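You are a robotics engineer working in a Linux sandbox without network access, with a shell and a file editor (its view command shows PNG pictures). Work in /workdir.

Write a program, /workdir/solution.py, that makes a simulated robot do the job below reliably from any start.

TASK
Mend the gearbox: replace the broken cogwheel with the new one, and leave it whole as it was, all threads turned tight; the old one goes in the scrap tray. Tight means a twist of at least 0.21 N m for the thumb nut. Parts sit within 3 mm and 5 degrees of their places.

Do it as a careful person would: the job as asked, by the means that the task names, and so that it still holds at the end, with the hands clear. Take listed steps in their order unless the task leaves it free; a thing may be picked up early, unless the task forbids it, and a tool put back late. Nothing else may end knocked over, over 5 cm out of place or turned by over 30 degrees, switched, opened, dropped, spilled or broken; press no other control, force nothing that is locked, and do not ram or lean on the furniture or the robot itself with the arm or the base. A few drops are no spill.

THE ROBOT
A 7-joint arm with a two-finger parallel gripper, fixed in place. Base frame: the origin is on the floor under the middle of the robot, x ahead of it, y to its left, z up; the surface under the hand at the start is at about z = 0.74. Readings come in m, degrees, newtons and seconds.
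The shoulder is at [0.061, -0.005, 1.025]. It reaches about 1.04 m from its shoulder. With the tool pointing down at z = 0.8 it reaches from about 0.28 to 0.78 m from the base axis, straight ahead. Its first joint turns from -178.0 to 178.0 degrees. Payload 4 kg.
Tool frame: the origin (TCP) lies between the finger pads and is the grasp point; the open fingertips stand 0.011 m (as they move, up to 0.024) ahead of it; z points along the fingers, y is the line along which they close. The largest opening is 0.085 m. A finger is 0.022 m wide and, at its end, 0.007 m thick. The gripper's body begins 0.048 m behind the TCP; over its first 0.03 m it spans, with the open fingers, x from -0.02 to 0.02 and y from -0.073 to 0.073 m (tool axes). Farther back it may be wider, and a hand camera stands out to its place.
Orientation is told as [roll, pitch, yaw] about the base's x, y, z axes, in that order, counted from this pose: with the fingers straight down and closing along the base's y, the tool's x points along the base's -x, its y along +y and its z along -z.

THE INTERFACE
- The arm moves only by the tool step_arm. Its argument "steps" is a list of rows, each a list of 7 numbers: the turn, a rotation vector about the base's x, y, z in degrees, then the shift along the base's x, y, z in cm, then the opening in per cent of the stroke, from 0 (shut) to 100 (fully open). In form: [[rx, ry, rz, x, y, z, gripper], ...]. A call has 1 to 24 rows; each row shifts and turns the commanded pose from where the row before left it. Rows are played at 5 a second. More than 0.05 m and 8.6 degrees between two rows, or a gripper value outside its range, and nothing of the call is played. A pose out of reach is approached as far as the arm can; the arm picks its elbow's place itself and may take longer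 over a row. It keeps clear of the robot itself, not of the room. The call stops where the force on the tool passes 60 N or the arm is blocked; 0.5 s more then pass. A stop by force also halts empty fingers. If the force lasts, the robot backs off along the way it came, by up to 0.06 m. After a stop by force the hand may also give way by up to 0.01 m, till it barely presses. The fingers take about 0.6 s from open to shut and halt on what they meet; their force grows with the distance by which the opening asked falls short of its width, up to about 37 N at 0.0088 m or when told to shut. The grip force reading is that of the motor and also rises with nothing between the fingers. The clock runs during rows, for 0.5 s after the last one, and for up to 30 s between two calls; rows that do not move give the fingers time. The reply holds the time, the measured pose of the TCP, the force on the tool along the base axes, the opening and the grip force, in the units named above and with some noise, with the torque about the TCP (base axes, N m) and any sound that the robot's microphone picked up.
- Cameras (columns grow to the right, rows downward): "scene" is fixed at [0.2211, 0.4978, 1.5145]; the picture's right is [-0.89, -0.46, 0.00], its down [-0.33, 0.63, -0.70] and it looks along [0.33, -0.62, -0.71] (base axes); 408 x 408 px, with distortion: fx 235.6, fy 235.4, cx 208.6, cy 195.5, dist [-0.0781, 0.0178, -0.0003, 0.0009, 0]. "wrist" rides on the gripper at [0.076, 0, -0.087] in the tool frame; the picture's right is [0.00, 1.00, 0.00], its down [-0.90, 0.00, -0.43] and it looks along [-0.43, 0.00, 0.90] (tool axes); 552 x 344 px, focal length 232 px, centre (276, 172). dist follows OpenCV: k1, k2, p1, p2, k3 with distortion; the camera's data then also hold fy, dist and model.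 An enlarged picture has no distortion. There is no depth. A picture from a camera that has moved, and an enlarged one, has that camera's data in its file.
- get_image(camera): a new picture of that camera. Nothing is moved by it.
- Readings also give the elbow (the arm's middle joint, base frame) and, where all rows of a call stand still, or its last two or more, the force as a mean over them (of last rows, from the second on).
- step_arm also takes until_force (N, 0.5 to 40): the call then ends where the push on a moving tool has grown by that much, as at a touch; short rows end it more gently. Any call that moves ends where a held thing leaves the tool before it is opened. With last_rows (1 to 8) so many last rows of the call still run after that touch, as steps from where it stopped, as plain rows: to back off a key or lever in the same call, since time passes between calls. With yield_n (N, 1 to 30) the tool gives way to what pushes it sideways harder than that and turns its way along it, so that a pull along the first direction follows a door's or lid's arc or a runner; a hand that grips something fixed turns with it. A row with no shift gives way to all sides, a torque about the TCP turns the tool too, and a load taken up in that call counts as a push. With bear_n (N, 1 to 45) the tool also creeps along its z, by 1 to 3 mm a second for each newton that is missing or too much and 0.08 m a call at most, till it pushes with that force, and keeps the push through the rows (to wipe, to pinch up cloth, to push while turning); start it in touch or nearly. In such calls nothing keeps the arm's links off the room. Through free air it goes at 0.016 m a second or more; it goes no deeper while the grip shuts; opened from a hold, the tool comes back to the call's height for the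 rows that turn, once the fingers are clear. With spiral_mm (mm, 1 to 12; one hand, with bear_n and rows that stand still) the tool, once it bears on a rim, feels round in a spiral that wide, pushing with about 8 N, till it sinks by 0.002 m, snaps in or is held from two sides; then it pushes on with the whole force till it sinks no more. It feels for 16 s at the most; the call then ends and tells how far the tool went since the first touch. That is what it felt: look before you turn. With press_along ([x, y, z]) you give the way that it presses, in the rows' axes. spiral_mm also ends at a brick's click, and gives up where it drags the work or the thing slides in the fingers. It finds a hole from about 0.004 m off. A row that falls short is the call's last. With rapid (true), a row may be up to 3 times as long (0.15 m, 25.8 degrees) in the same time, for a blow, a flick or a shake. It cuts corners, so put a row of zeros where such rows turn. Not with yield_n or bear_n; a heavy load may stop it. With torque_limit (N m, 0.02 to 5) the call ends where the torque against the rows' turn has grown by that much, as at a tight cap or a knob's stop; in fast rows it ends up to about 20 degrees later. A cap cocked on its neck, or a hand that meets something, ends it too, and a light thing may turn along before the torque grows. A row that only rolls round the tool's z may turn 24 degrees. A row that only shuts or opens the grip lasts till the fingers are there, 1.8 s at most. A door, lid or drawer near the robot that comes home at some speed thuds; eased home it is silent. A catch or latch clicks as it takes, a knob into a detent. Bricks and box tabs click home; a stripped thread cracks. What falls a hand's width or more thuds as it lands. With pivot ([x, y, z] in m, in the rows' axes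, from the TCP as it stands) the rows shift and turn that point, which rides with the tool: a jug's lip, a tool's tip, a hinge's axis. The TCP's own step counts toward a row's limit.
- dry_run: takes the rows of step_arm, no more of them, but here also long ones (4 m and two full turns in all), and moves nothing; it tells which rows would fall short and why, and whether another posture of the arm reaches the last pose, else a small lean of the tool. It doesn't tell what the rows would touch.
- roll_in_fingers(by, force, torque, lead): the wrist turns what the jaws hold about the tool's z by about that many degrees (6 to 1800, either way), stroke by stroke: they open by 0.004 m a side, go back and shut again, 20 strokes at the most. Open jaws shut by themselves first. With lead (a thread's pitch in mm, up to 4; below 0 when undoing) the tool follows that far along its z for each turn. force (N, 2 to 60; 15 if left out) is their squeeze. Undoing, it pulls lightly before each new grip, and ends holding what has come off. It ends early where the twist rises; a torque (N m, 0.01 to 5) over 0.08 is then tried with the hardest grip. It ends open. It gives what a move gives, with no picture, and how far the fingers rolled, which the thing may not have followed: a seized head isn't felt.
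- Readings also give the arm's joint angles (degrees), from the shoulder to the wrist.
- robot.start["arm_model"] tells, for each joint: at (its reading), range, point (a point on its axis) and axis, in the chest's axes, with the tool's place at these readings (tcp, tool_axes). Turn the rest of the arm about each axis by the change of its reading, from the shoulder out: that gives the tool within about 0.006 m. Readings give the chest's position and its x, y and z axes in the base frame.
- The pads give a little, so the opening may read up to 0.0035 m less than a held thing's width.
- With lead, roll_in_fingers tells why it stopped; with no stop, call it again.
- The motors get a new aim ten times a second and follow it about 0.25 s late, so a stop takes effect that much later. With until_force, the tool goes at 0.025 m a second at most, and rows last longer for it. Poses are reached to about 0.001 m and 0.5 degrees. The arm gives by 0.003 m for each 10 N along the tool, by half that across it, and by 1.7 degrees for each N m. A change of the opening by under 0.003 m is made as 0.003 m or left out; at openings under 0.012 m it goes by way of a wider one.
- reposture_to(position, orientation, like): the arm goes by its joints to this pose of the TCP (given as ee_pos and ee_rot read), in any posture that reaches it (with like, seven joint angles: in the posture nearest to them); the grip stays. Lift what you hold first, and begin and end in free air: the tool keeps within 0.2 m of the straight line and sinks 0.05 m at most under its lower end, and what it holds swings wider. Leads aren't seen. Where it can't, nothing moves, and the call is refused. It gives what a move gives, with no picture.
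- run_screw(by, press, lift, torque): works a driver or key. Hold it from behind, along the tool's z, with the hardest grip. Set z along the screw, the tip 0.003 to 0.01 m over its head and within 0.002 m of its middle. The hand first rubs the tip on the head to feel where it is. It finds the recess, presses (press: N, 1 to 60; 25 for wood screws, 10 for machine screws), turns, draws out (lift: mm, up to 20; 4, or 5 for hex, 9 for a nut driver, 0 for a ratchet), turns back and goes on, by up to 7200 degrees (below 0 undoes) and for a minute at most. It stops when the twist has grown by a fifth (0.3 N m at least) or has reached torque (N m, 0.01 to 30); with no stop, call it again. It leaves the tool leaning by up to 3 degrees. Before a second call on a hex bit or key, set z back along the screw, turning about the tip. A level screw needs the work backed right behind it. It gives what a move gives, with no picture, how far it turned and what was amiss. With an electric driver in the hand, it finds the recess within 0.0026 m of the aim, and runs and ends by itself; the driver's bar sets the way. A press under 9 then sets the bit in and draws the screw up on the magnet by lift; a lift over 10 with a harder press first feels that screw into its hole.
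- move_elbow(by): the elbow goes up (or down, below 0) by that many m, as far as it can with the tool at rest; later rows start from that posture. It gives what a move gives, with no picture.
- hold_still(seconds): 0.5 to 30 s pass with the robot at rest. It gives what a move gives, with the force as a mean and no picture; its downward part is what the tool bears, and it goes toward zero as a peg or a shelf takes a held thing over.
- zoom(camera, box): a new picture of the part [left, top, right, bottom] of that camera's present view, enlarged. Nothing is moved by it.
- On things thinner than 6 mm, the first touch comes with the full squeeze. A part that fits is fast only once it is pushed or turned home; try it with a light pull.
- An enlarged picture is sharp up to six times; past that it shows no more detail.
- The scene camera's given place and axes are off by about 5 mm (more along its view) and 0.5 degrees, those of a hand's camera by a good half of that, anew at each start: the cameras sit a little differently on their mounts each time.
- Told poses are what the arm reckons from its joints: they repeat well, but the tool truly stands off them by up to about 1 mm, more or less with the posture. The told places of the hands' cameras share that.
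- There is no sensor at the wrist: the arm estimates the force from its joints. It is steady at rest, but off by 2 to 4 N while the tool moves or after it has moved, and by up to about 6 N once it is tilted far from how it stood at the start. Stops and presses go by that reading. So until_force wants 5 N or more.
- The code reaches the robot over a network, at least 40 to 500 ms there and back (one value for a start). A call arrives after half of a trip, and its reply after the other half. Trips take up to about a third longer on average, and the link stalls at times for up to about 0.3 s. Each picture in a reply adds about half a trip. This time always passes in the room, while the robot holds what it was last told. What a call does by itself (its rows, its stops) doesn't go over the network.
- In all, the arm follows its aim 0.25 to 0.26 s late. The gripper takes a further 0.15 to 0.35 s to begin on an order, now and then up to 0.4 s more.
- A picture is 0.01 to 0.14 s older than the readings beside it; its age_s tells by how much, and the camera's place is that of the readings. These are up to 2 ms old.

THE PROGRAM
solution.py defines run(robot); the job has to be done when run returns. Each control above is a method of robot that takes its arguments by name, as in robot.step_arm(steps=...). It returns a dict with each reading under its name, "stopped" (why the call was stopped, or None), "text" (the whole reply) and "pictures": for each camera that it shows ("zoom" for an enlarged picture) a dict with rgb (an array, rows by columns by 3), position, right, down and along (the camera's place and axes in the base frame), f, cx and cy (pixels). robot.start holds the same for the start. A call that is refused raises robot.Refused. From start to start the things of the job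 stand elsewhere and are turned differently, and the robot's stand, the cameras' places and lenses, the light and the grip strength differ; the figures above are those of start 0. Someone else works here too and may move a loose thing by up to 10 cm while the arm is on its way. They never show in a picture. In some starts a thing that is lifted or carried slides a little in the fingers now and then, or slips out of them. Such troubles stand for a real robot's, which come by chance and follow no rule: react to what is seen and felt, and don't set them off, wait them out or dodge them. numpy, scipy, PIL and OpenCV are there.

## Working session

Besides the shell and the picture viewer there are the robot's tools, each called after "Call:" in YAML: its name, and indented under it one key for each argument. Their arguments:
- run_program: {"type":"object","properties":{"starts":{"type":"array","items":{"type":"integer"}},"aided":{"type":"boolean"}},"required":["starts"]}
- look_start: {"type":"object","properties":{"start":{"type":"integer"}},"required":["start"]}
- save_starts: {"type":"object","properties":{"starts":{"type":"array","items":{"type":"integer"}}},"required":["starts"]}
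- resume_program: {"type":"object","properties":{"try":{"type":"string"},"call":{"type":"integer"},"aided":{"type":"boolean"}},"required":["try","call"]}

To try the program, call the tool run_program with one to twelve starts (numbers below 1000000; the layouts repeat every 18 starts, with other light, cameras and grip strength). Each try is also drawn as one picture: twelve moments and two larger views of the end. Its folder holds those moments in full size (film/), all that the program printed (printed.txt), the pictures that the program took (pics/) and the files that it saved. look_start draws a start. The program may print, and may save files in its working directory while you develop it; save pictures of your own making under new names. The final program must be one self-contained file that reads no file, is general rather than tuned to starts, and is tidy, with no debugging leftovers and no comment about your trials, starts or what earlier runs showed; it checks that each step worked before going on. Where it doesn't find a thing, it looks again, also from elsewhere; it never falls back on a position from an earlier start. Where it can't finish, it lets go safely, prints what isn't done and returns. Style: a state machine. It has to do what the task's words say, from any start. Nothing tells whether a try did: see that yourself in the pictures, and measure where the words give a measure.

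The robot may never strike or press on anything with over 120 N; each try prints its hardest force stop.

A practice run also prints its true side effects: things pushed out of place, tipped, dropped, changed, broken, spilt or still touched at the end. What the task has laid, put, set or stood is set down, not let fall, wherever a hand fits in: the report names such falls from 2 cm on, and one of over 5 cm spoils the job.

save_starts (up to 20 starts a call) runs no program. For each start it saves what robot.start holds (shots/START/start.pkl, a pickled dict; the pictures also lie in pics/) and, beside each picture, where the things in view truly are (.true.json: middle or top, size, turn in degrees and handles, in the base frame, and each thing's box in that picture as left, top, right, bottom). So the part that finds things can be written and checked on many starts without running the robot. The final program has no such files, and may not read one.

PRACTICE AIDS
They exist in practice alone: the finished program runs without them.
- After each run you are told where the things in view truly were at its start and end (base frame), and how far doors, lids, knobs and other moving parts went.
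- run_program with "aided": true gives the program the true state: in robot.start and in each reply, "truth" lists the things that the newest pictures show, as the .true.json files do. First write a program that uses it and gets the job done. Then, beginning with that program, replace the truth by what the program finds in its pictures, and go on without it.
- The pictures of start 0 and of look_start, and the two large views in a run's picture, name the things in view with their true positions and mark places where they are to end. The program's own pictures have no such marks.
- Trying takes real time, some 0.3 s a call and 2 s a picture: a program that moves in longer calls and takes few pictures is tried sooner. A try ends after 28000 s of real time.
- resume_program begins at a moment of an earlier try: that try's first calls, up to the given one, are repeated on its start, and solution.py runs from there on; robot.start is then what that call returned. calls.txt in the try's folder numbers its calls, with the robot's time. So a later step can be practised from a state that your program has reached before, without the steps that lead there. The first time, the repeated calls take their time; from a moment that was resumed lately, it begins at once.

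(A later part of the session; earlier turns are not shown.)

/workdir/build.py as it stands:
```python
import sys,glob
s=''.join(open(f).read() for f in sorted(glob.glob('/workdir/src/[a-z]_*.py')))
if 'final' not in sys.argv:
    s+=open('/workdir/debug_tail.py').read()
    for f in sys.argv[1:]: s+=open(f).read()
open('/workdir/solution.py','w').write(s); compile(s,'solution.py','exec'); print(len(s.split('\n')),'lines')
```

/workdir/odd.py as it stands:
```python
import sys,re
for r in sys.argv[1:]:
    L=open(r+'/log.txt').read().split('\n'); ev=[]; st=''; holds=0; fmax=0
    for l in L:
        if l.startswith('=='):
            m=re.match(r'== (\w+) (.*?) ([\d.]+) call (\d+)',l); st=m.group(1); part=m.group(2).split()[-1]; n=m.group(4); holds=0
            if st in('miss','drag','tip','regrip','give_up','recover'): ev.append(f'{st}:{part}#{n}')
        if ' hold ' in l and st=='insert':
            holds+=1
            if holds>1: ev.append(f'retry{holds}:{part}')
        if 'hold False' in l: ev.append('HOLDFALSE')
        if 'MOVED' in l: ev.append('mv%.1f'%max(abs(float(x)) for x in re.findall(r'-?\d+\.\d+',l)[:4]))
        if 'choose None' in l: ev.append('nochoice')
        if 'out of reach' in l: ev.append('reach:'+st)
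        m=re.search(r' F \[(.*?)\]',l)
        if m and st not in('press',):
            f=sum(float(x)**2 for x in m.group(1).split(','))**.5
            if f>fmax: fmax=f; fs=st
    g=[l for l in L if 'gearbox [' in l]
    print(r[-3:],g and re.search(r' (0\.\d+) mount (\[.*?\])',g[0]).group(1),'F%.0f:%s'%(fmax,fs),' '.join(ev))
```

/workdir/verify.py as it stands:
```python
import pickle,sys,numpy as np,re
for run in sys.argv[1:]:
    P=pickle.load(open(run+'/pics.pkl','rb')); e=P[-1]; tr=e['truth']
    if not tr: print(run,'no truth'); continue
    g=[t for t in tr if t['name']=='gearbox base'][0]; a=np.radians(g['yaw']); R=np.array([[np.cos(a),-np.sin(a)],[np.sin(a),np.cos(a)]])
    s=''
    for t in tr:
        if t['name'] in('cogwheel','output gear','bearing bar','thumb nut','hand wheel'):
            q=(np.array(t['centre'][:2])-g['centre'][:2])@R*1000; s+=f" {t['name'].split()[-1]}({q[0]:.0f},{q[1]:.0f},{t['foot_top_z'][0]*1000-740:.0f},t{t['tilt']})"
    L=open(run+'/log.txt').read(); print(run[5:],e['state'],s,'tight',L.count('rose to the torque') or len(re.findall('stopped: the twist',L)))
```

Call:
run_program:
  starts: [311,312,313,314,315,316,317,318,319,320,321,322]
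  aided: true

```text
start 311: the program ran to its end; ended at 997 s after 565 calls; force stops 0; side effects: none; picture: runs/038_start311/film.png
truly, at the start (base frame, m): gearbox base middle [0.58, -0.206, 0.777], turned -73.0 degrees; pinion gear middle [0.565, -0.157, 0.789], turned -73.0 degrees; cogwheel middle [0.668, 0.106, 0.758], turned 173.0 degrees; output gear middle [0.598, -0.265, 0.782], turned -73.0 degrees; bearing bar middle [0.58, -0.206, 0.801], turned -73.0 degrees; thumb nut middle [0.546, -0.097, 0.813], turned -73.0 degrees; thumb nut middle [0.614, -0.316, 0.813], turned -73.0 degrees; hand wheel middle [0.565, -0.157, 0.818], turned -73.0 degrees; broken cogwheel middle [0.582, -0.214, 0.777], turned -73.0 degrees; scrap tray top [0.758, -0.32, 0.744], turned -90.0 degrees
truly, at the end (base frame, m): gearbox base middle [0.581, -0.207, 0.777], turned -73.0 degrees; pinion gear middle [0.566, -0.157, 0.789], turned -73.0 degrees; cogwheel middle [0.584, -0.215, 0.777], turned 175.0 degrees; output gear middle [0.599, -0.266, 0.782], turned -69.0 degrees; bearing bar middle [0.581, -0.207, 0.801], turned -73.0 degrees; thumb nut middle [0.548, -0.097, 0.813], turned -125.0 degrees; thumb nut middle [0.614, -0.317, 0.813], turned 178.0 degrees; hand wheel middle [0.566, -0.157, 0.818], turned -73.0 degrees; broken cogwheel middle [0.759, -0.32, 0.762], turned -25.0 degrees; scrap tray top [0.758, -0.32, 0.744], turned -90.0 degrees; leaflet middle [0.939, 0.062, 0.873], turned -74.0 degrees
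A thumb nut is turned tight, to 0.3 N m.
A thumb nut is turned tight, to 0.3 N m.
The gearbox is mended.

start 312: the program ran to its end; ended at 964 s after 538 calls; force stops 0; side effects: none; picture: runs/038_start312/film.png
truly, at the start (base frame, m): gearbox base middle [0.555, -0.008, 0.777], turned -78.0 degrees; pinion gear middle [0.545, 0.043, 0.789], turned -78.0 degrees; cogwheel middle [0.716, 0.167, 0.758], turned 18.0 degrees; output gear middle [0.568, -0.068, 0.782], turned -78.0 degrees; bearing bar middle [0.555, -0.008, 0.801], turned -78.0 degrees; thumb nut middle [0.532, 0.104, 0.813], turned -78.0 degrees; thumb nut middle [0.578, -0.121, 0.813], turned -78.0 degrees; hand wheel middle [0.545, 0.043, 0.818], turned -78.0 degrees; broken cogwheel middle [0.557, -0.017, 0.777], turned -78.0 degrees; scrap tray top [0.708, -0.27, 0.744], turned -90.0 degrees
truly, at the end (base frame, m): gearbox base middle [0.556, -0.009, 0.777], turned -79.0 degrees; pinion gear middle [0.546, 0.042, 0.789], turned -80.0 degrees; cogwheel middle [0.558, -0.017, 0.777], turned 24.0 degrees; output gear middle [0.568, -0.069, 0.782], turned -79.0 degrees; bearing bar middle [0.556, -0.009, 0.801], turned -79.0 degrees; thumb nut middle [0.533, 0.103, 0.813], turned -64.0 degrees; thumb nut middle [0.579, -0.122, 0.813], turned -162.0 degrees; hand wheel middle [0.546, 0.042, 0.818], turned -78.0 degrees; broken cogwheel middle [0.709, -0.269, 0.762], turned -23.0 degrees; scrap tray top [0.708, -0.27, 0.744], turned -90.0 degrees; scrap tray middle [0.708, -0.27, 0.755], turned -90.0 degrees
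A thumb nut is turned tight, to 0.3 N m.
A thumb nut is turned tight, to 0.3 N m.
The gearbox is mended.

start 313: the program ran to its end; ended at 997 s after 546 calls; force stops 0; side effects: none; picture: runs/038_start313/film.png
truly, at the start (base frame, m): gearbox base middle [0.582, 0.103, 0.777], turned -130.0 degrees; pinion gear middle [0.616, 0.143, 0.789], turned -130.0 degrees; cogwheel middle [0.623, 0.338, 0.758], turned 66.0 degrees; output gear middle [0.543, 0.056, 0.782], turned -130.0 degrees; bearing bar middle [0.582, 0.103, 0.801], turned -130.0 degrees; thumb nut middle [0.656, 0.191, 0.813], turned -130.0 degrees; thumb nut middle [0.508, 0.015, 0.813], turned -130.0 degrees; hand wheel middle [0.616, 0.143, 0.818], turned -130.0 degrees; broken cogwheel middle [0.577, 0.096, 0.777], turned -130.0 degrees; scrap tray top [0.658, -0.17, 0.744], turned -90.0 degrees
truly, at the end (base frame, m): gearbox base middle [0.582, 0.103, 0.777], turned -130.0 degrees; pinion gear middle [0.615, 0.143, 0.789], turned -132.0 degrees; cogwheel middle [0.577, 0.097, 0.777], turned 74.0 degrees; output gear middle [0.543, 0.056, 0.782], turned -130.0 degrees; bearing bar middle [0.582, 0.103, 0.801], turned -130.0 degrees; thumb nut middle [0.656, 0.191, 0.813], turned -4.0 degrees; thumb nut middle [0.508, 0.015, 0.813], turned -77.0 degrees; hand wheel middle [0.615, 0.143, 0.818], turned -130.0 degrees; broken cogwheel middle [0.659, -0.17, 0.762], turned 164.0 degrees; scrap tray top [0.658, -0.17, 0.744], turned -90.0 degrees; scrap tray middle [0.658, -0.17, 0.755], turned -90.0 degrees; leaflet middle [0.834, 0.155, 0.873], turned -93.0 degrees; yellow plug middle [0.515, -0.33, 0.747], turned -90.0 degrees
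A thumb nut is turned tight, to 0.3 N m.
A thumb nut is turned tight, to 0.3 N m.
The gearbox is mended.

start 314: the program ran to its end; ended at 1002 s after 562 calls; force stops 0; side effects: none; picture: runs/038_start314/film.png
truly, at the start (base frame, m): gearbox base middle [0.686, -0.003, 0.777], turned -72.0 degrees; pinion gear middle [0.67, 0.047, 0.789], turned -72.0 degrees; cogwheel middle [0.561, 0.253, 0.758], turned 123.0 degrees; output gear middle [0.705, -0.061, 0.782], turned -72.0 degrees; bearing bar middle [0.686, -0.003, 0.801], turned -72.0 degrees; thumb nut middle [0.651, 0.107, 0.813], turned -72.0 degrees; thumb nut middle [0.722, -0.112, 0.813], turned -72.0 degrees; hand wheel middle [0.67, 0.047, 0.818], turned -72.0 degrees; broken cogwheel middle [0.689, -0.011, 0.777], turned -72.0 degrees; scrap tray top [0.758, -0.27, 0.744], turned -90.0 degrees
truly, at the end (base frame, m): gearbox base middle [0.687, -0.003, 0.777], turned -72.0 degrees; pinion gear middle [0.671, 0.046, 0.789], turned -73.0 degrees; cogwheel middle [0.69, -0.011, 0.777], turned 132.0 degrees; output gear middle [0.706, -0.061, 0.782], turned -72.0 degrees; bearing bar middle [0.687, -0.003, 0.801], turned -72.0 degrees; thumb nut middle [0.651, 0.106, 0.813], turned -69.0 degrees; thumb nut middle [0.723, -0.112, 0.813], turned -162.0 degrees; hand wheel middle [0.671, 0.046, 0.818], turned -72.0 degrees; broken cogwheel middle [0.758, -0.27, 0.762], turned -21.0 degrees; scrap tray top [0.758, -0.27, 0.744], turned -90.0 degrees
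Looking for the new cogwheel.
A thumb nut is turned tight, to 0.3 N m.
A thumb nut is turned tight, to 0.3 N m.
The gearbox is mended.

start 315: the program ran to its end; ended at 961 s after 536 calls; force stops 0; side effects: none; picture: runs/038_start315/film.png
truly, at the start (base frame, m): gearbox base middle [0.62, 0.039, 0.777], turned -53.0 degrees; pinion gear middle [0.588, 0.08, 0.789], turned -53.0 degrees; cogwheel middle [0.568, 0.319, 0.758], turned 117.0 degrees; output gear middle [0.657, -0.01, 0.782], turned -53.0 degrees; bearing bar middle [0.62, 0.039, 0.801], turned -53.0 degrees; thumb nut middle [0.55, 0.13, 0.813], turned -53.0 degrees; thumb nut middle [0.69, -0.053, 0.813], turned -53.0 degrees; hand wheel middle [0.588, 0.08, 0.818], turned -53.0 degrees; broken cogwheel middle [0.625, 0.032, 0.777], turned -53.0 degrees; scrap tray top [0.658, -0.22, 0.744], turned -90.0 degrees; yellow plug middle [0.515, -0.38, 0.747], turned -90.0 degrees; red plug middle [0.514, -0.43, 0.747], turned -90.0 degrees; scrap tray middle [0.658, -0.22, 0.755], turned -90.0 degrees
truly, at the end (base frame, m): gearbox base middle [0.62, 0.039, 0.777], turned -53.0 degrees; pinion gear middle [0.589, 0.08, 0.789], turned -57.0 degrees; cogwheel middle [0.625, 0.032, 0.777], turned 118.0 degrees; output gear middle [0.657, -0.01, 0.782], turned -49.0 degrees; bearing bar middle [0.62, 0.039, 0.801], turned -53.0 degrees; thumb nut middle [0.55, 0.131, 0.813], turned -101.0 degrees; thumb nut middle [0.689, -0.053, 0.813], turned -160.0 degrees; hand wheel middle [0.589, 0.08, 0.818], turned -53.0 degrees; broken cogwheel middle [0.66, -0.22, 0.762], turned -20.0 degrees; scrap tray top [0.658, -0.22, 0.744], turned -90.0 degrees; scrap tray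 middle [0.658, -0.22, 0.755], turned -90.0 degrees; leaflet middle [0.905, 0.065, 0.873], turned -79.0 degrees
A thumb nut is turned tight, to 0.3 N m.
A thumb nut is turned tight, to 0.3 N m.
The gearbox is mended.

start 316: the program ran to its end; ended at 985 s after 538 calls; force stops 0; side effects: none; picture: runs/038_start316/film.png
truly, at the start (base frame, m): gearbox base middle [0.588, 0.158, 0.777], turned -163.0 degrees; pinion gear middle [0.637, 0.173, 0.789], turned -163.0 degrees; cogwheel middle [0.561, 0.493, 0.758], turned -42.0 degrees; output gear middle [0.529, 0.14, 0.782], turned -163.0 degrees; bearing bar middle [0.588, 0.158, 0.801], turned -163.0 degrees; thumb nut middle [0.698, 0.191, 0.813], turned -163.0 degrees; thumb nut middle [0.477, 0.125, 0.813], turned -163.0 degrees; hand wheel middle [0.637, 0.173, 0.818], turned -163.0 degrees; broken cogwheel middle [0.58, 0.155, 0.777], turned -163.0 degrees; scrap tray top [0.658, -0.12, 0.744], turned -90.0 degrees
truly, at the end (base frame, m): gearbox base middle [0.588, 0.158, 0.777], turned -164.0 degrees; pinion gear middle [0.638, 0.172, 0.789], turned -160.0 degrees; cogwheel middle [0.58, 0.155, 0.777], turned -42.0 degrees; output gear middle [0.53, 0.14, 0.782], turned -160.0 degrees; bearing bar middle [0.588, 0.157, 0.801], turned -164.0 degrees; thumb nut middle [0.478, 0.125, 0.813], turned -41.0 degrees; hand wheel middle [0.638, 0.172, 0.818], turned -163.0 degrees; broken cogwheel middle [0.66, -0.12, 0.762], turned 169.0 degrees; scrap tray top [0.658, -0.12, 0.744], turned -90.0 degrees; scrap tray middle [0.658, -0.12, 0.755], turned -90.0 degrees; yellow plug middle [0.516, -0.28, 0.747], turned -90.0 degrees; leaflet middle [0.915, 0.13, 0.873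], turned -89.0 degrees
A thumb nut is turned tight, to 0.3 N m.
A thumb nut is turned tight, to 0.3 N m.
The gearbox is mended.

start 317: the program ran to its end; ended at 940 s after 534 calls; force stops 0; side effects: none; picture: runs/038_start317/film.png
truly, at the start (base frame, m): gearbox base middle [0.631, 0.057, 0.777], turned -99.0 degrees; pinion gear middle [0.639, 0.109, 0.789], turned -99.0 degrees; cogwheel middle [0.695, 0.377, 0.758], turned 66.0 degrees; output gear middle [0.622, -0.003, 0.782], turned -99.0 degrees; bearing bar middle [0.631, 0.057, 0.801], turned -99.0 degrees; thumb nut middle [0.648, 0.171, 0.813], turned -99.0 degrees; thumb nut middle [0.613, -0.056, 0.813], turned -99.0 degrees; hand wheel middle [0.639, 0.109, 0.818], turned -99.0 degrees; broken cogwheel middle [0.63, 0.049, 0.777], turned -99.0 degrees; scrap tray top [0.708, -0.22, 0.744], turned -90.0 degrees
truly, at the end (base frame, m): gearbox base middle [0.631, 0.057, 0.777], turned -99.0 degrees; pinion gear middle [0.639, 0.109, 0.789], turned -99.0 degrees; cogwheel middle [0.63, 0.049, 0.777], turned 81.0 degrees; output gear middle [0.622, -0.003, 0.782], turned -99.0 degrees; bearing bar middle [0.631, 0.058, 0.801], turned -99.0 degrees; thumb nut middle [0.613, -0.056, 0.813], turned -175.0 degrees; hand wheel middle [0.639, 0.109, 0.818], turned -99.0 degrees; broken cogwheel middle [0.709, -0.219, 0.762], turned 161.0 degrees; scrap tray top [0.708, -0.22, 0.744], turned -90.0 degrees; scrap tray middle [0.708, -0.22, 0.755], turned -90.0 degrees; leaflet middle [0.933, 0.002, 0.873], turned -104.0 degrees
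A thumb nut is turned tight, to 0.3 N m.
A thumb nut is turned tight, to 0.3 N m.
The gearbox is mended.

start 318: the program ran to its end; ended at 989 s after 532 calls; force stops 0; side effects: none; picture: runs/038_start318/film.png
truly, at the start (base frame, m): gearbox base middle [0.564, 0.073, 0.777], turned -151.0 degrees; pinion gear middle [0.609, 0.099, 0.789], turned -151.0 degrees; cogwheel middle [0.642, 0.422, 0.758], turned 5.0 degrees; output gear middle [0.511, 0.043, 0.782], turned -151.0 degrees; bearing bar middle [0.564, 0.073, 0.801], turned -151.0 degrees; thumb nut middle [0.664, 0.13, 0.813], turned -151.0 degrees; thumb nut middle [0.464, 0.017, 0.813], turned -151.0 degrees; hand wheel middle [0.609, 0.099, 0.818], turned -151.0 degrees; broken cogwheel middle [0.557, 0.069, 0.777], turned -151.0 degrees; scrap tray top [0.658, -0.17, 0.744], turned -90.0 degrees; scrap tray middle [0.658, -0.17, 0.755], turned -90.0 degrees; yellow plug middle [0.515, -0.33, 0.747], turned -90.0 degrees; red plug middle [0.514, -0.38, 0.747], turned -90.0 degrees
truly, at the end (base frame, m): gearbox base middle [0.563, 0.073, 0.777], turned -151.0 degrees; pinion gear middle [0.608, 0.099, 0.789], turned -147.0 degrees; cogwheel middle [0.556, 0.069, 0.777], turned 4.0 degrees; output gear middle [0.51, 0.043, 0.782], turned -151.0 degrees; bearing bar middle [0.563, 0.073, 0.801], turned -151.0 degrees; thumb nut middle [0.664, 0.13, 0.813], turned 5.0 degrees; thumb nut middle [0.463, 0.017, 0.813], turned -63.0 degrees; hand wheel middle [0.608, 0.099, 0.818], turned -151.0 degrees; broken cogwheel middle [0.659, -0.17, 0.762], turned 164.0 degrees; scrap tray top [0.658, -0.17, 0.744], turned -90.0 degrees; scrap tray middle [0.658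, -0.17, 0.755], turned -90.0 degrees; leaflet middle [0.849, 0.119, 0.873], turned -91.0 degrees; yellow plug middle [0.515, -0.33, 0.747], turned -90.0 degrees
A thumb nut is turned tight, to 0.3 N m.
A thumb nut is turned tight, to 0.3 N m.
The gearbox is mended.

start 319: the program ran to its end; ended at 1020 s after 545 calls; force stops 0; side effects: none; picture: runs/038_start319/film.png
truly, at the start (base frame, m): gearbox base middle [0.551, 0.127, 0.777], turned -51.0 degrees; pinion gear middle [0.518, 0.168, 0.789], turned -51.0 degrees; cogwheel middle [0.582, 0.391, 0.758], turned 99.0 degrees; output gear middle [0.59, 0.08, 0.782], turned -51.0 degrees; bearing bar middle [0.551, 0.127, 0.801], turned -51.0 degrees; thumb nut middle [0.478, 0.217, 0.813], turned -51.0 degrees; thumb nut middle [0.624, 0.038, 0.813], turned -51.0 degrees; hand wheel middle [0.518, 0.168, 0.818], turned -51.0 degrees; broken cogwheel middle [0.556, 0.121, 0.777], turned -51.0 degrees; scrap tray top [0.658, -0.22, 0.744], turned -90.0 degrees
truly, at the end (base frame, m): gearbox base middle [0.551, 0.127, 0.777], turned -51.0 degrees; pinion gear middle [0.518, 0.168, 0.789], turned -50.0 degrees; cogwheel middle [0.556, 0.121, 0.777], turned 106.0 degrees; output gear middle [0.589, 0.08, 0.782], turned -51.0 degrees; bearing bar middle [0.55, 0.128, 0.801], turned -51.0 degrees; thumb nut middle [0.478, 0.216, 0.813], turned -65.0 degrees; thumb nut middle [0.623, 0.038, 0.813], turned -138.0 degrees; hand wheel middle [0.518, 0.168, 0.818], turned -50.0 degrees; broken cogwheel middle [0.658, -0.219, 0.762], turned -20.0 degrees; scrap tray top [0.658, -0.22, 0.744], turned -90.0 degrees; scrap tray middle [0.658, -0.22, 0.755], turned -90.0 degrees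; leaflet middle [0.914, -0.008, 0.873], turned -81.0 degrees
A thumb nut is turned tight, to 0.3 N m.
A thumb nut is turned tight, to 0.3 N m.
The gearbox is mended.

start 320: the program ran to its end; ended at 1079 s after 549 calls; force stops 0; side effects: none; picture: runs/038_start320/film.png
truly, at the start (base frame, m): gearbox base middle [0.721, 0.099, 0.777], turned -82.0 degrees; pinion gear middle [0.714, 0.151, 0.789], turned -82.0 degrees; cogwheel middle [0.521, 0.327, 0.758], turned -36.0 degrees; output gear middle [0.73, 0.038, 0.782], turned -82.0 degrees; bearing bar middle [0.721, 0.099, 0.801], turned -82.0 degrees; thumb nut middle [0.704, 0.213, 0.813], turned -82.0 degrees; thumb nut middle [0.738, -0.015, 0.813], turned -82.0 degrees; hand wheel middle [0.714, 0.151, 0.818], turned -82.0 degrees; broken cogwheel middle [0.722, 0.091, 0.777], turned -82.0 degrees; scrap tray top [0.611, -0.151, 0.744], turned -179.0 degrees; scrap tray middle [0.611, -0.151, 0.755], turned -179.0 degrees; yellow plug middle [0.565, -0.43, 0.747], turned -90.0 degrees; red plug middle [0.564, -0.48, 0.747], turned -90.0 degrees
truly, at the end (base frame, m): gearbox base middle [0.721, 0.1, 0.777], turned -82.0 degrees; pinion gear middle [0.714, 0.151, 0.789], turned -81.0 degrees; cogwheel middle [0.722, 0.091, 0.777], turned -37.0 degrees; output gear middle [0.73, 0.039, 0.782], turned -78.0 degrees; bearing bar middle [0.722, 0.099, 0.801], turned -82.0 degrees; thumb nut middle [0.705, 0.213, 0.813], turned -64.0 degrees; thumb nut middle [0.738, -0.014, 0.813], turned -169.0 degrees; hand wheel middle [0.714, 0.151, 0.818], turned -81.0 degrees; broken cogwheel middle [0.612, -0.151, 0.762], turned 164.0 degrees; scrap tray top [0.611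, -0.151, 0.744], turned -179.0 degrees; scrap tray middle [0.611, -0.151, 0.755], turned -179.0 degrees; leaflet middle [0.928, 0.029, 0.873], turned -88.0 degrees
A thumb nut is turned tight, to 0.3 N m.
A thumb nut is turned tight, to 0.3 N m.
The gearbox is mended.

start 321: the program ran to its end; ended at 1065 s after 570 calls; force stops 0; side effects: none; picture: runs/038_start321/film.png
truly, at the start (base frame, m): gearbox base middle [0.613, -0.006, 0.777], turned -18.0 degrees; pinion gear middle [0.563, 0.01, 0.789], turned -18.0 degrees; cogwheel middle [0.524, 0.307, 0.758], turned 124.0 degrees; output gear middle [0.671, -0.025, 0.782], turned -18.0 degrees; bearing bar middle [0.613, -0.006, 0.801], turned -18.0 degrees; thumb nut middle [0.503, 0.029, 0.813], turned -18.0 degrees; thumb nut middle [0.722, -0.042, 0.813], turned -18.0 degrees; hand wheel middle [0.563, 0.01, 0.818], turned -18.0 degrees; broken cogwheel middle [0.621, -0.009, 0.777], turned -18.0 degrees; scrap tray top [0.708, -0.27, 0.744], turned -90.0 degrees; yellow plug middle [0.565, -0.43, 0.747], turned -90.0 degrees
truly, at the end (base frame, m): gearbox base middle [0.613, -0.006, 0.777], turned -18.0 degrees; pinion gear middle [0.563, 0.01, 0.789], turned -17.0 degrees; cogwheel middle [0.621, -0.009, 0.777], turned 128.0 degrees; output gear middle [0.671, -0.025, 0.782], turned -14.0 degrees; bearing bar middle [0.613, -0.007, 0.801], turned -18.0 degrees; thumb nut middle [0.503, 0.029, 0.813], turned 176.0 degrees; thumb nut middle [0.722, -0.042, 0.813], turned -156.0 degrees; hand wheel middle [0.563, 0.01, 0.818], turned -18.0 degrees; broken cogwheel middle [0.709, -0.27, 0.762], turned -23.0 degrees; scrap tray top [0.708, -0.27, 0.744], turned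 -90.0 degrees; scrap tray middle [0.708, -0.27, 0.755], turned -90.0 degrees; leaflet middle [0.939, -0.029, 0.873], turned -90.0 degrees
The output gear has slipped out of the fingers.
Looking for the output gear.
A thumb nut is turned tight, to 0.3 N m.
A thumb nut is turned tight, to 0.3 N m.
The gearbox is mended.

start 322: the program ran to its end; ended at 1068 s after 556 calls; force stops 0; side effects: none; picture: runs/038_start322/film.png
truly, at the start (base frame, m): gearbox base middle [0.628, 0.122, 0.777], turned -98.0 degrees; pinion gear middle [0.635, 0.173, 0.789], turned -98.0 degrees; cogwheel middle [0.593, 0.391, 0.758], turned 139.0 degrees; output gear middle [0.619, 0.061, 0.782], turned -98.0 degrees; bearing bar middle [0.628, 0.122, 0.801], turned -98.0 degrees; thumb nut middle [0.644, 0.235, 0.813], turned -98.0 degrees; thumb nut middle [0.611, 0.008, 0.813], turned -98.0 degrees; hand wheel middle [0.635, 0.173, 0.818], turned -98.0 degrees; broken cogwheel middle [0.627, 0.113, 0.777], turned -98.0 degrees; scrap tray top [0.658, -0.17, 0.744], turned -90.0 degrees; yellow plug middle [0.516, -0.33, 0.747], turned -90.0 degrees; scrap tray middle [0.658, -0.17, 0.755], turned -90.0 degrees; red plug middle [0.514, -0.38, 0.747], turned -90.0 degrees
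truly, at the end (base frame, m): gearbox base middle [0.628, 0.122, 0.777], turned -98.0 degrees; pinion gear middle [0.635, 0.173, 0.789], turned -99.0 degrees; cogwheel middle [0.626, 0.113, 0.777], turned 138.0 degrees; output gear middle [0.619, 0.061, 0.782], turned -99.0 degrees; bearing bar middle [0.628, 0.122, 0.801], turned -98.0 degrees; thumb nut middle [0.644, 0.235, 0.813], turned -20.0 degrees; thumb nut middle [0.611, 0.008, 0.813], turned -125.0 degrees; hand wheel middle [0.635, 0.173, 0.818], turned -98.0 degrees; broken cogwheel middle [0.659, -0.169, 0.762], turned 164.0 degrees; scrap tray top [0.658, -0.17, 0.744], turned -90.0 degrees; scrap tray middle [0.658, -0.17, 0.755], turned -90.0 degrees; leaflet middle [0.842, 0.125, 0.873], turned -91.0 degrees; yellow plug middle [0.516, -0.33, 0.747], turned -90.0 degrees
Looking for the new cogwheel.
A thumb nut is turned tight, to 0.3 N m.
A thumb nut is turned tight, to 0.3 N m.
The gearbox is mended.
```

```bash
cd /workdir && python3 odd.py runs/038_*
```

```text
311 0.86 F12:unscrew regrip:gear#306 mv2.0
312 0.89 F13:unscrew mv1.1
313 0.76 F12:unscrew 
314 0.87 F10:screw 
315 0.76 F14:screw 
316 0.78 F12:unscrew 
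317 0.83 F10:unscrew 
318 0.78 F13:screw mv1.0
319 0.86 F12:unscrew 
320 0.85 F10:unscrew 
321 0.83 F11:unscrew recover:gear#230
322 0.86 F10:unscrew 
```

```bash
cd /workdir && python3 verify.py runs/038_start316 runs/038_start317 && python3 build.py final && awk 'length>120' solution.py; grep -n "truth\|open(\|pickle\|_log" solution.py; grep -n "#" solution.py | cut -c1-150 | head -60; cp solution.py solution_final.py
```

```text
038_start316 inspect  cogwheel(9,1,18,t0) gear(61,1,30,t0) bar(0,1,56,t0) nut(-115,-0,66,t0) nut(115,1,66,t0) wheel(-52,0,70,t0) tight 2
038_start317 inspect  cogwheel(8,0,18,t0) gear(61,0,30,t0) bar(-1,-0,56,t0) nut(-115,-1,66,t0) nut(114,-0,66,t0) wheel(-53,-0,70,t0) tight 2
1629 lines
18:BUMP = 15.0    # N; more than this is a real touch, however the arm stands
22:# Geometry. Angles are in degrees; a tilt is a turn about a level axis.
117:# Shapes are lists of edge points: x, y, z over the foot, the outward normal of the edge's wall, the side on which
118:# the edge shows (ALWAYS; NEAR: where its wall faces the camera; FAR: where it faces away), and from where it is seen.
170:    face: np.ndarray           # points that show its colour
171:    colour: tuple              # bounds of log(red/green), log(blue/green) and the brightness
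172:    period: float              # the turn after which it looks the same, 0 if it is round
173:    cell: float                # the grid on which it is looked for
174:    mark: np.ndarray = None    # a round feature by which it is found when it has fallen
175:    steepest: float = 0.0      # the slope up to which it is looked for then
176:    collar: float = 0.0        # how far its body begins over its foot
177:    over: Pose = None          # the move that turns it over, if it can be mistaken for that
178:    underside: 'Shape' = None  # how it looks then, if that hides its mark
179:    faintest: float = 0.2      # the lowest score of a sighting
180:    least: float = 0.55        # the lowest score of an exact fit
181:    plain: bool = False        # whether it is known by its silhouette alone
182:    shiny: bool = False        # whether glare can wash out its colour
832:    along: float           # its seat, along the base plate from the middle
833:    up: float              # its seat, over the table
834:    entry: float           # the top of its pin or stud, over the seat
835:    pinch: float           # where it is gripped, over its foot
836:    width: float           # its width there
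837:    swivel: float          # how far, in degrees, the hand may come from aside
838:    mesh: float = 0.0      # how far over the seat its teeth can land on its neighbour's
839:    lies: Pose = None      # where it was last seen; None while it is in its seat
850:CARRY = TABLE + 0.097      # the lowest point of a carried part clears the gearbox here
854:RIM = 0.017                # how far the fingers reach over a gear's rim
857:SWING = 150.0              # the wrist's stroke to either side of its middle
859:SEATED = 4.0               # mm; a part that has landed on anything but its seat stays higher than this
860:THREAD_PLAY = 0.8 * MM     # how far a nut on its thread follows a tug
861:SNAP_PLAY = 1.6 * MM       # and the hand wheel, once it has snapped in
866:            (8.4, 64, 4), (61.2, 64, 4), (61.2, 30, 9)]     # what stays on the base plate: along, top, radius
868:             ((-40, 40), 40, (-98, -170))]                  # blocks behind the fingers: x, half the width, z
907:        self.width = 0.0               # of the part where it is gripped, in mm
908:        self.facing = 0.0              # the wrist's easiest yaw, counted from the gearbox's
909:        self.bias = Pose(np.zeros(3))  # from the base plate as it looks from above to the gearbox's exact pose
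938:    # Finding the way round the bench
1052:                unshaded = PLATE.edges[:, 4] * view.within(exact).eye[1] <= 0    # a shadow shows along the near side
1092:    # Taking a part
1263:    # Looking for a part that is not where it was
1329:    # Carrying a part and putting it down
1468:    # Fitting a part
1598:    # The end
```

Call:
run_program:
  starts: [400,401,402,403,404,405,406,407,408,409,410,411]
  aided: false

```text
start 400: the program ran to its end; ended at 1008 s after 559 calls; force stops 0; side effects: none; picture: runs/039_start400/film.png
truly, at the start (base frame, m): gearbox base middle [0.631, -0.059, 0.777], turned -125.0 degrees; pinion gear middle [0.661, -0.016, 0.789], turned -125.0 degrees; cogwheel middle [0.614, 0.322, 0.758], turned -2.0 degrees; output gear middle [0.596, -0.109, 0.782], turned -125.0 degrees; bearing bar middle [0.631, -0.059, 0.801], turned -125.0 degrees; thumb nut middle [0.697, 0.036, 0.813], turned -125.0 degrees; thumb nut middle [0.566, -0.153, 0.813], turned -125.0 degrees; hand wheel middle [0.661, -0.016, 0.818], turned -125.0 degrees; broken cogwheel middle [0.626, -0.066, 0.777], turned -125.0 degrees; scrap tray top [0.758, -0.32, 0.744], turned -90.0 degrees
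truly, at the end (base frame, m): gearbox base middle [0.631, -0.058, 0.777], turned -125.0 degrees; pinion gear middle [0.661, -0.016, 0.789], turned -124.0 degrees; cogwheel middle [0.626, -0.065, 0.777], turned -1.0 degrees; output gear middle [0.596, -0.109, 0.782], turned -122.0 degrees; bearing bar middle [0.632, -0.058, 0.801], turned -124.0 degrees; thumb nut middle [0.696, 0.036, 0.813], turned -39.0 degrees; thumb nut middle [0.566, -0.153, 0.813], turned -110.0 degrees; hand wheel middle [0.661, -0.016, 0.818], turned -125.0 degrees; broken cogwheel middle [0.756, -0.32, 0.762], turned 155.0 degrees; scrap tray top [0.758, -0.32, 0.744], turned -90.0 degrees
Looking for the output gear.
A thumb nut is turned tight, to 0.3 N m.
A thumb nut is turned tight, to 0.3 N m.
The gearbox is mended.

start 401: the program ran to its end; ended at 1051 s after 532 calls; force stops 0; side effects: none; picture: runs/039_start401/film.png
truly, at the start (base frame, m): gearbox base middle [0.58, -0.206, 0.777], turned -73.0 degrees; pinion gear middle [0.565, -0.157, 0.789], turned -73.0 degrees; cogwheel middle [0.668, 0.106, 0.758], turned 173.0 degrees; output gear middle [0.598, -0.265, 0.782], turned -73.0 degrees; bearing bar middle [0.58, -0.206, 0.801], turned -73.0 degrees; thumb nut middle [0.546, -0.097, 0.813], turned -73.0 degrees; thumb nut middle [0.614, -0.316, 0.813], turned -73.0 degrees; hand wheel middle [0.565, -0.157, 0.818], turned -73.0 degrees; broken cogwheel middle [0.582, -0.214, 0.777], turned -73.0 degrees; scrap tray top [0.758, -0.32, 0.744], turned -90.0 degrees
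truly, at the end (base frame, m): gearbox base middle [0.58, -0.206, 0.777], turned -73.0 degrees; pinion gear middle [0.565, -0.157, 0.789], turned -73.0 degrees; cogwheel middle [0.583, -0.214, 0.777], turned 176.0 degrees; output gear middle [0.598, -0.265, 0.782], turned -69.0 degrees; bearing bar middle [0.58, -0.207, 0.801], turned -73.0 degrees; thumb nut middle [0.546, -0.096, 0.813], turned -121.0 degrees; thumb nut middle [0.614, -0.316, 0.813], turned -151.0 degrees; hand wheel middle [0.565, -0.157, 0.818], turned -73.0 degrees; broken cogwheel middle [0.757, -0.32, 0.762], turned -25.0 degrees; scrap tray top [0.758, -0.32, 0.744], turned -90.0 degrees; leaflet middle [0.939, 0.062, 0.873], turned -74.0 degrees
A thumb nut is turned tight, to 0.3 N m.
A thumb nut is turned tight, to 0.3 N m.
The gearbox is mended.

start 402: the program ran to its end; ended at 907 s after 533 calls; force stops 0; side effects: none; picture: runs/039_start402/film.png
truly, at the start (base frame, m): gearbox base middle [0.555, -0.008, 0.777], turned -78.0 degrees; pinion gear middle [0.545, 0.043, 0.789], turned -78.0 degrees; cogwheel middle [0.716, 0.167, 0.758], turned 18.0 degrees; output gear middle [0.568, -0.068, 0.782], turned -78.0 degrees; bearing bar middle [0.555, -0.008, 0.801], turned -78.0 degrees; thumb nut middle [0.532, 0.104, 0.813], turned -78.0 degrees; thumb nut middle [0.578, -0.121, 0.813], turned -78.0 degrees; hand wheel middle [0.545, 0.043, 0.818], turned -78.0 degrees; broken cogwheel middle [0.557, -0.017, 0.777], turned -78.0 degrees; scrap tray top [0.708, -0.27, 0.744], turned -90.0 degrees; yellow plug middle [0.565, -0.43, 0.747], turned -90.0 degrees
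truly, at the end (base frame, m): gearbox base middle [0.555, -0.008, 0.777], turned -78.0 degrees; pinion gear middle [0.544, 0.043, 0.789], turned -77.0 degrees; cogwheel middle [0.556, -0.016, 0.777], turned 23.0 degrees; output gear middle [0.567, -0.068, 0.782], turned -78.0 degrees; bearing bar middle [0.555, -0.008, 0.801], turned -78.0 degrees; thumb nut middle [0.532, 0.105, 0.813], turned -66.0 degrees; thumb nut middle [0.578, -0.12, 0.813], turned -159.0 degrees; hand wheel middle [0.544, 0.043, 0.818], turned -78.0 degrees; broken cogwheel middle [0.71, -0.27, 0.762], turned -23.0 degrees; scrap tray top [0.708, -0.27, 0.744], turned -90.0 degrees; scrap tray middle [0.708, -0.27, 0.755], turned -90.0 degrees
A thumb nut is turned tight, to 0.3 N m.
A thumb nut is turned tight, to 0.3 N m.
The gearbox is mended.

start 403: the program ran to its end; ended at 1116 s after 607 calls; force stops 0; side effects: none; picture: runs/039_start403/film.png
truly, at the start (base frame, m): gearbox base middle [0.582, 0.103, 0.777], turned -130.0 degrees; pinion gear middle [0.616, 0.143, 0.789], turned -130.0 degrees; cogwheel middle [0.622, 0.338, 0.758], turned 66.0 degrees; output gear middle [0.543, 0.056, 0.782], turned -130.0 degrees; bearing bar middle [0.582, 0.103, 0.801], turned -130.0 degrees; thumb nut middle [0.656, 0.191, 0.813], turned -130.0 degrees; thumb nut middle [0.508, 0.015, 0.813], turned -130.0 degrees; hand wheel middle [0.616, 0.143, 0.818], turned -130.0 degrees; broken cogwheel middle [0.577, 0.097, 0.777], turned -130.0 degrees; scrap tray top [0.658, -0.17, 0.744], turned -90.0 degrees; yellow plug middle [0.516, -0.33, 0.747], turned -90.0 degrees; scrap tray middle [0.658, -0.17, 0.755], turned -90.0 degrees; red plug middle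 [0.514, -0.38, 0.747], turned -90.0 degrees
truly, at the end (base frame, m): gearbox base middle [0.582, 0.103, 0.777], turned -130.0 degrees; pinion gear middle [0.616, 0.142, 0.789], turned -131.0 degrees; cogwheel middle [0.577, 0.096, 0.777], turned 73.0 degrees; output gear middle [0.543, 0.056, 0.782], turned -130.0 degrees; bearing bar middle [0.582, 0.103, 0.801], turned -130.0 degrees; thumb nut middle [0.657, 0.191, 0.813], turned -27.0 degrees; thumb nut middle [0.508, 0.015, 0.813], turned -79.0 degrees; hand wheel middle [0.616, 0.142, 0.818], turned -130.0 degrees; broken cogwheel middle [0.658, -0.169, 0.762], turned 165.0 degrees; scrap tray top [0.658, -0.17, 0.744], turned -90.0 degrees; scrap tray middle [0.658, -0.17, 0.755], turned -90.0 degrees; leaflet middle [0.834, 0.156, 0.873], turned -93.0 degrees
The thumb nut has slipped out of the fingers.
Looking for the thumb nut.
Looking for the new cogwheel.
A thumb nut is turned tight, to 0.3 N m.
A thumb nut is turned tight, to 0.3 N m.
The gearbox is mended.

start 404: the program ran to its end; ended at 910 s after 538 calls; force stops 0; side effects: none; picture: runs/039_start404/film.png
truly, at the start (base frame, m): gearbox base middle [0.686, -0.003, 0.777], turned -72.0 degrees; pinion gear middle [0.67, 0.047, 0.789], turned -72.0 degrees; cogwheel middle [0.561, 0.253, 0.758], turned 123.0 degrees; output gear middle [0.705, -0.061, 0.782], turned -72.0 degrees; bearing bar middle [0.686, -0.003, 0.801], turned -72.0 degrees; thumb nut middle [0.651, 0.107, 0.813], turned -72.0 degrees; hand wheel middle [0.67, 0.047, 0.818], turned -72.0 degrees; broken cogwheel middle [0.689, -0.011, 0.777], turned -72.0 degrees; scrap tray top [0.758, -0.27, 0.744], turned -90.0 degrees
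truly, at the end (base frame, m): gearbox base middle [0.686, -0.003, 0.777], turned -72.0 degrees; pinion gear middle [0.671, 0.046, 0.789], turned -71.0 degrees; cogwheel middle [0.689, -0.011, 0.777], turned 131.0 degrees; output gear middle [0.706, -0.061, 0.782], turned -72.0 degrees; bearing bar middle [0.687, -0.003, 0.801], turned -72.0 degrees; thumb nut middle [0.651, 0.106, 0.813], turned -74.0 degrees; thumb nut middle [0.722, -0.112, 0.813], turned -149.0 degrees; hand wheel middle [0.671, 0.046, 0.818], turned -72.0 degrees; broken cogwheel middle [0.758, -0.27, 0.762], turned -21.0 degrees; scrap tray top [0.758, -0.27, 0.744], turned -90.0 degrees
A thumb nut is turned tight, to 0.3 N m.
A thumb nut is turned tight, to 0.3 N m.
The gearbox is mended.

start 405: the program ran to its end; ended at 907 s after 535 calls; force stops 0; side effects: none; picture: runs/039_start405/film.png
truly, at the start (base frame, m): gearbox base middle [0.62, 0.039, 0.777], turned -53.0 degrees; pinion gear middle [0.588, 0.08, 0.789], turned -53.0 degrees; cogwheel middle [0.568, 0.319, 0.758], turned 117.0 degrees; output gear middle [0.657, -0.01, 0.782], turned -53.0 degrees; bearing bar middle [0.62, 0.039, 0.801], turned -53.0 degrees; thumb nut middle [0.55, 0.13, 0.813], turned -53.0 degrees; thumb nut middle [0.69, -0.053, 0.813], turned -53.0 degrees; hand wheel middle [0.588, 0.08, 0.818], turned -53.0 degrees; broken cogwheel middle [0.625, 0.032, 0.777], turned -53.0 degrees; scrap tray top [0.658, -0.22, 0.744], turned -90.0 degrees
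truly, at the end (base frame, m): gearbox base middle [0.62, 0.039, 0.777], turned -53.0 degrees; pinion gear middle [0.588, 0.081, 0.789], turned -55.0 degrees; cogwheel middle [0.625, 0.033, 0.777], turned 118.0 degrees; output gear middle [0.657, -0.009, 0.782], turned -49.0 degrees; bearing bar middle [0.62, 0.039, 0.801], turned -53.0 degrees; thumb nut middle [0.55, 0.131, 0.813], turned -88.0 degrees; thumb nut middle [0.69, -0.052, 0.813], turned -176.0 degrees; hand wheel middle [0.588, 0.081, 0.818], turned -53.0 degrees; broken cogwheel middle [0.66, -0.22, 0.762], turned -20.0 degrees; scrap tray top [0.658, -0.22, 0.744], turned -90.0 degrees; scrap tray middle [0.658, -0.22, 0.755], turned -90.0 degrees; leaflet middle [0.905, 0.065, 0.873], turned -79.0 degrees
A thumb nut is turned tight, to 0.3 N m.
A thumb nut is turned tight, to 0.3 N m.
The gearbox is mended.

start 406: the program ran to its end; ended at 1063 s after 570 calls; force stops 0; side effects: none; picture: runs/039_start406/film.png
truly, at the start (base frame, m): gearbox base middle [0.588, 0.158, 0.777], turned -163.0 degrees; pinion gear middle [0.638, 0.172, 0.789], turned -163.0 degrees; cogwheel middle [0.562, 0.493, 0.758], turned -42.0 degrees; output gear middle [0.529, 0.14, 0.782], turned -163.0 degrees; bearing bar middle [0.588, 0.158, 0.801], turned -163.0 degrees; thumb nut middle [0.698, 0.19, 0.813], turned -163.0 degrees; thumb nut middle [0.477, 0.125, 0.813], turned -163.0 degrees; hand wheel middle [0.638, 0.172, 0.818], turned -163.0 degrees; broken cogwheel middle [0.58, 0.155, 0.777], turned -163.0 degrees; scrap tray top [0.658, -0.12, 0.744], turned -90.0 degrees
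truly, at the end (base frame, m): gearbox base middle [0.588, 0.158, 0.777], turned -164.0 degrees; pinion gear middle [0.637, 0.173, 0.789], turned -165.0 degrees; cogwheel middle [0.58, 0.155, 0.777], turned -38.0 degrees; output gear middle [0.529, 0.141, 0.782], turned -163.0 degrees; bearing bar middle [0.588, 0.158, 0.801], turned -163.0 degrees; thumb nut middle [0.698, 0.191, 0.813], turned 27.0 degrees; thumb nut middle [0.477, 0.125, 0.813], turned -30.0 degrees; hand wheel middle [0.637, 0.173, 0.818], turned -163.0 degrees; broken cogwheel middle [0.66, -0.119, 0.762], turned 169.0 degrees; scrap tray top [0.658, -0.12, 0.744], turned -90.0 degrees; scrap tray middle [0.658, -0.12, 0.755], turned -90.0 degrees; yellow plug middle [0.515, -0.28, 0.747], turned -90.0 degrees; leaflet middle [0.915, 0.129, 0.873], turned -89.0 degrees
A thumb nut is turned tight, to 0.3 N m.
The grip on the thumb nut was no good.
Looking for the thumb nut.
A thumb nut is turned tight, to 0.3 N m.
The gearbox is mended.

start 407: the program ran to its end; ended at 1093 s after 540 calls; force stops 0; side effects: none; picture: runs/039_start407/film.png
truly, at the start (base frame, m): gearbox base middle [0.631, 0.057, 0.777], turned -99.0 degrees; cogwheel middle [0.695, 0.377, 0.758], turned 66.0 degrees; output gear middle [0.622, -0.003, 0.782], turned -99.0 degrees; bearing bar middle [0.631, 0.057, 0.801], turned -99.0 degrees; thumb nut middle [0.648, 0.171, 0.813], turned -99.0 degrees; thumb nut middle [0.613, -0.056, 0.813], turned -99.0 degrees; hand wheel middle [0.639, 0.109, 0.818], turned -99.0 degrees; broken cogwheel middle [0.63, 0.049, 0.777], turned -99.0 degrees; scrap tray top [0.708, -0.22, 0.744], turned -90.0 degrees
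truly, at the end (base frame, m): gearbox base middle [0.631, 0.058, 0.777], turned -99.0 degrees; pinion gear middle [0.639, 0.109, 0.789], turned -99.0 degrees; cogwheel middle [0.63, 0.049, 0.777], turned 81.0 degrees; output gear middle [0.622, -0.003, 0.782], turned -99.0 degrees; bearing bar middle [0.631, 0.058, 0.801], turned -99.0 degrees; thumb nut middle [0.649, 0.172, 0.813], turned -36.0 degrees; thumb nut middle [0.614, -0.056, 0.813], turned 175.0 degrees; hand wheel middle [0.639, 0.109, 0.818], turned -98.0 degrees; broken cogwheel middle [0.708, -0.219, 0.762], turned 161.0 degrees; scrap tray top [0.708, -0.22, 0.744], turned -90.0 degrees; scrap tray middle [0.708, -0.22, 0.755], turned -90.0 degrees; leaflet middle [0.933, 0.002, 0.873], turned -104.0 degrees
A thumb nut is turned tight, to 0.3 N m.
A thumb nut is turned tight, to 0.3 N m.
The gearbox is mended.

start 408: the program ran to its end; ended at 999 s after 521 calls; force stops 0; side effects: none; picture: runs/039_start408/film.png
truly, at the start (base frame, m): gearbox base middle [0.564, 0.073, 0.777], turned -151.0 degrees; pinion gear middle [0.609, 0.099, 0.789], turned -151.0 degrees; cogwheel middle [0.642, 0.422, 0.758], turned 5.0 degrees; output gear middle [0.511, 0.043, 0.782], turned -151.0 degrees; bearing bar middle [0.564, 0.073, 0.801], turned -151.0 degrees; thumb nut middle [0.664, 0.13, 0.813], turned -151.0 degrees; thumb nut middle [0.464, 0.017, 0.813], turned -151.0 degrees; hand wheel middle [0.609, 0.099, 0.818], turned -151.0 degrees; broken cogwheel middle [0.557, 0.069, 0.777], turned -151.0 degrees; scrap tray top [0.658, -0.17, 0.744], turned -90.0 degrees; yellow plug middle [0.515, -0.33, 0.747], turned -90.0 degrees; scrap tray middle [0.658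, -0.17, 0.755], turned -90.0 degrees; red plug middle [0.514, -0.38, 0.747], turned -90.0 degrees
truly, at the end (base frame, m): gearbox base middle [0.564, 0.074, 0.777], turned -151.0 degrees; pinion gear middle [0.609, 0.099, 0.789], turned -147.0 degrees; cogwheel middle [0.557, 0.069, 0.777], turned 4.0 degrees; output gear middle [0.51, 0.043, 0.782], turned -151.0 degrees; bearing bar middle [0.564, 0.074, 0.801], turned -151.0 degrees; thumb nut middle [0.664, 0.13, 0.813], turned 6.0 degrees; thumb nut middle [0.464, 0.017, 0.813], turned -69.0 degrees; hand wheel middle [0.609, 0.099, 0.818], turned -150.0 degrees; broken cogwheel middle [0.659, -0.17, 0.762], turned 164.0 degrees; scrap tray top [0.658, -0.17, 0.744], turned -90.0 degrees; scrap tray middle [0.658, -0.17, 0.755], turned -90.0 degrees; leaflet middle [0.849, 0.119, 0.873], turned -91.0 degrees
A thumb nut is turned tight, to 0.3 N m.
A thumb nut is turned tight, to 0.3 N m.
The gearbox is mended.

start 409: the program ran to its end; ended at 909 s after 548 calls; force stops 0; side effects: none; picture: runs/039_start409/film.png
truly, at the start (base frame, m): gearbox base middle [0.551, 0.128, 0.777], turned -51.0 degrees; pinion gear middle [0.518, 0.168, 0.789], turned -51.0 degrees; cogwheel middle [0.582, 0.391, 0.758], turned 99.0 degrees; output gear middle [0.59, 0.08, 0.782], turned -51.0 degrees; bearing bar middle [0.551, 0.128, 0.801], turned -51.0 degrees; thumb nut middle [0.478, 0.217, 0.813], turned -51.0 degrees; thumb nut middle [0.624, 0.039, 0.813], turned -51.0 degrees; hand wheel middle [0.518, 0.168, 0.818], turned -51.0 degrees; broken cogwheel middle [0.556, 0.121, 0.777], turned -51.0 degrees; scrap tray top [0.658, -0.22, 0.744], turned -90.0 degrees
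truly, at the end (base frame, m): gearbox base middle [0.551, 0.128, 0.777], turned -51.0 degrees; pinion gear middle [0.519, 0.168, 0.789], turned -51.0 degrees; cogwheel middle [0.556, 0.121, 0.777], turned 105.0 degrees; output gear middle [0.59, 0.08, 0.782], turned -50.0 degrees; bearing bar middle [0.552, 0.128, 0.801], turned -51.0 degrees; thumb nut middle [0.479, 0.217, 0.813], turned -84.0 degrees; thumb nut middle [0.624, 0.038, 0.813], turned -149.0 degrees; hand wheel middle [0.519, 0.168, 0.818], turned -51.0 degrees; broken cogwheel middle [0.661, -0.219, 0.762], turned -20.0 degrees; scrap tray top [0.658, -0.22, 0.744], turned -90.0 degrees; scrap tray middle [0.658, -0.22, 0.755], turned -90.0 degrees; leaflet middle [0.914, -0.008, 0.873], turned -81.0 degrees
A thumb nut is turned tight, to 0.3 N m.
A thumb nut is turned tight, to 0.3 N m.
The gearbox is mended.

start 410: the program ran to its end; ended at 1472 s after 691 calls; force stops 0; side effects: none; picture: runs/039_start410/film.png
truly, at the start (base frame, m): gearbox base middle [0.721, 0.099, 0.777], turned -82.0 degrees; pinion gear middle [0.714, 0.151, 0.789], turned -82.0 degrees; cogwheel middle [0.521, 0.328, 0.758], turned -36.0 degrees; output gear middle [0.73, 0.039, 0.782], turned -82.0 degrees; bearing bar middle [0.721, 0.099, 0.801], turned -82.0 degrees; thumb nut middle [0.704, 0.213, 0.813], turned -82.0 degrees; hand wheel middle [0.714, 0.151, 0.818], turned -82.0 degrees; broken cogwheel middle [0.722, 0.091, 0.777], turned -82.0 degrees; scrap tray top [0.611, -0.151, 0.744], turned -179.0 degrees
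truly, at the end (base frame, m): gearbox base middle [0.721, 0.099, 0.777], turned -82.0 degrees; pinion gear middle [0.713, 0.151, 0.789], turned -84.0 degrees; cogwheel middle [0.722, 0.091, 0.777], turned -46.0 degrees; output gear middle [0.73, 0.039, 0.782], turned -74.0 degrees; bearing bar middle [0.721, 0.1, 0.801], turned -82.0 degrees; thumb nut middle [0.737, -0.014, 0.813], turned -63.0 degrees; hand wheel middle [0.713, 0.151, 0.818], turned -82.0 degrees; broken cogwheel middle [0.612, -0.15, 0.762], turned 165.0 degrees; scrap tray top [0.611, -0.151, 0.744], turned -179.0 degrees; scrap tray middle [0.611, -0.151, 0.755], turned -179.0 degrees; leaflet middle [0.928, 0.03, 0.873], turned -88.0 degrees
The new cogwheel has slipped out of the fingers.
Looking for the new cogwheel.
A thumb nut is turned tight, to 0.3 N m.
The thumb nut has slipped out of the fingers.
Looking for the thumb nut.
Looking for the thumb nut.
A thumb nut is turned tight, to 0.3 N m.
The gearbox is mended.

start 411: the program ran to its end; ended at 905 s after 543 calls; force stops 0; side effects: none; picture: runs/039_start411/film.png
truly, at the start (base frame, m): gearbox base middle [0.613, -0.006, 0.777], turned -18.0 degrees; pinion gear middle [0.563, 0.01, 0.789], turned -18.0 degrees; cogwheel middle [0.524, 0.307, 0.758], turned 124.0 degrees; output gear middle [0.671, -0.025, 0.782], turned -18.0 degrees; bearing bar middle [0.613, -0.006, 0.801], turned -18.0 degrees; thumb nut middle [0.503, 0.029, 0.813], turned -18.0 degrees; thumb nut middle [0.722, -0.042, 0.813], turned -18.0 degrees; hand wheel middle [0.563, 0.01, 0.818], turned -18.0 degrees; broken cogwheel middle [0.621, -0.009, 0.777], turned -18.0 degrees; scrap tray top [0.708, -0.27, 0.744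], turned -90.0 degrees; yellow plug middle [0.565, -0.43, 0.747], turned -90.0 degrees; red plug middle [0.564, -0.48, 0.747], turned -90.0 degrees; scrap tray middle [0.708, -0.27, 0.755], turned -90.0 degrees
truly, at the end (base frame, m): gearbox base middle [0.613, -0.006, 0.777], turned -18.0 degrees; pinion gear middle [0.564, 0.01, 0.789], turned -18.0 degrees; cogwheel middle [0.621, -0.009, 0.777], turned 128.0 degrees; output gear middle [0.671, -0.025, 0.782], turned -14.0 degrees; bearing bar middle [0.613, -0.006, 0.801], turned -18.0 degrees; thumb nut middle [0.504, 0.029, 0.813], turned -148.0 degrees; thumb nut middle [0.722, -0.042, 0.813], turned 163.0 degrees; hand wheel middle [0.564, 0.01, 0.818], turned -18.0 degrees; broken cogwheel middle [0.71, -0.27, 0.762], turned -23.0 degrees; scrap tray top [0.708, -0.27, 0.744], turned -90.0 degrees; scrap tray middle [0.708, -0.27, 0.755], turned -90.0 degrees; leaflet middle [0.939, -0.029, 0.873], turned -90.0 degrees
A thumb nut is turned tight, to 0.3 N m.
A thumb nut is turned tight, to 0.3 N m.
The gearbox is mended.
```

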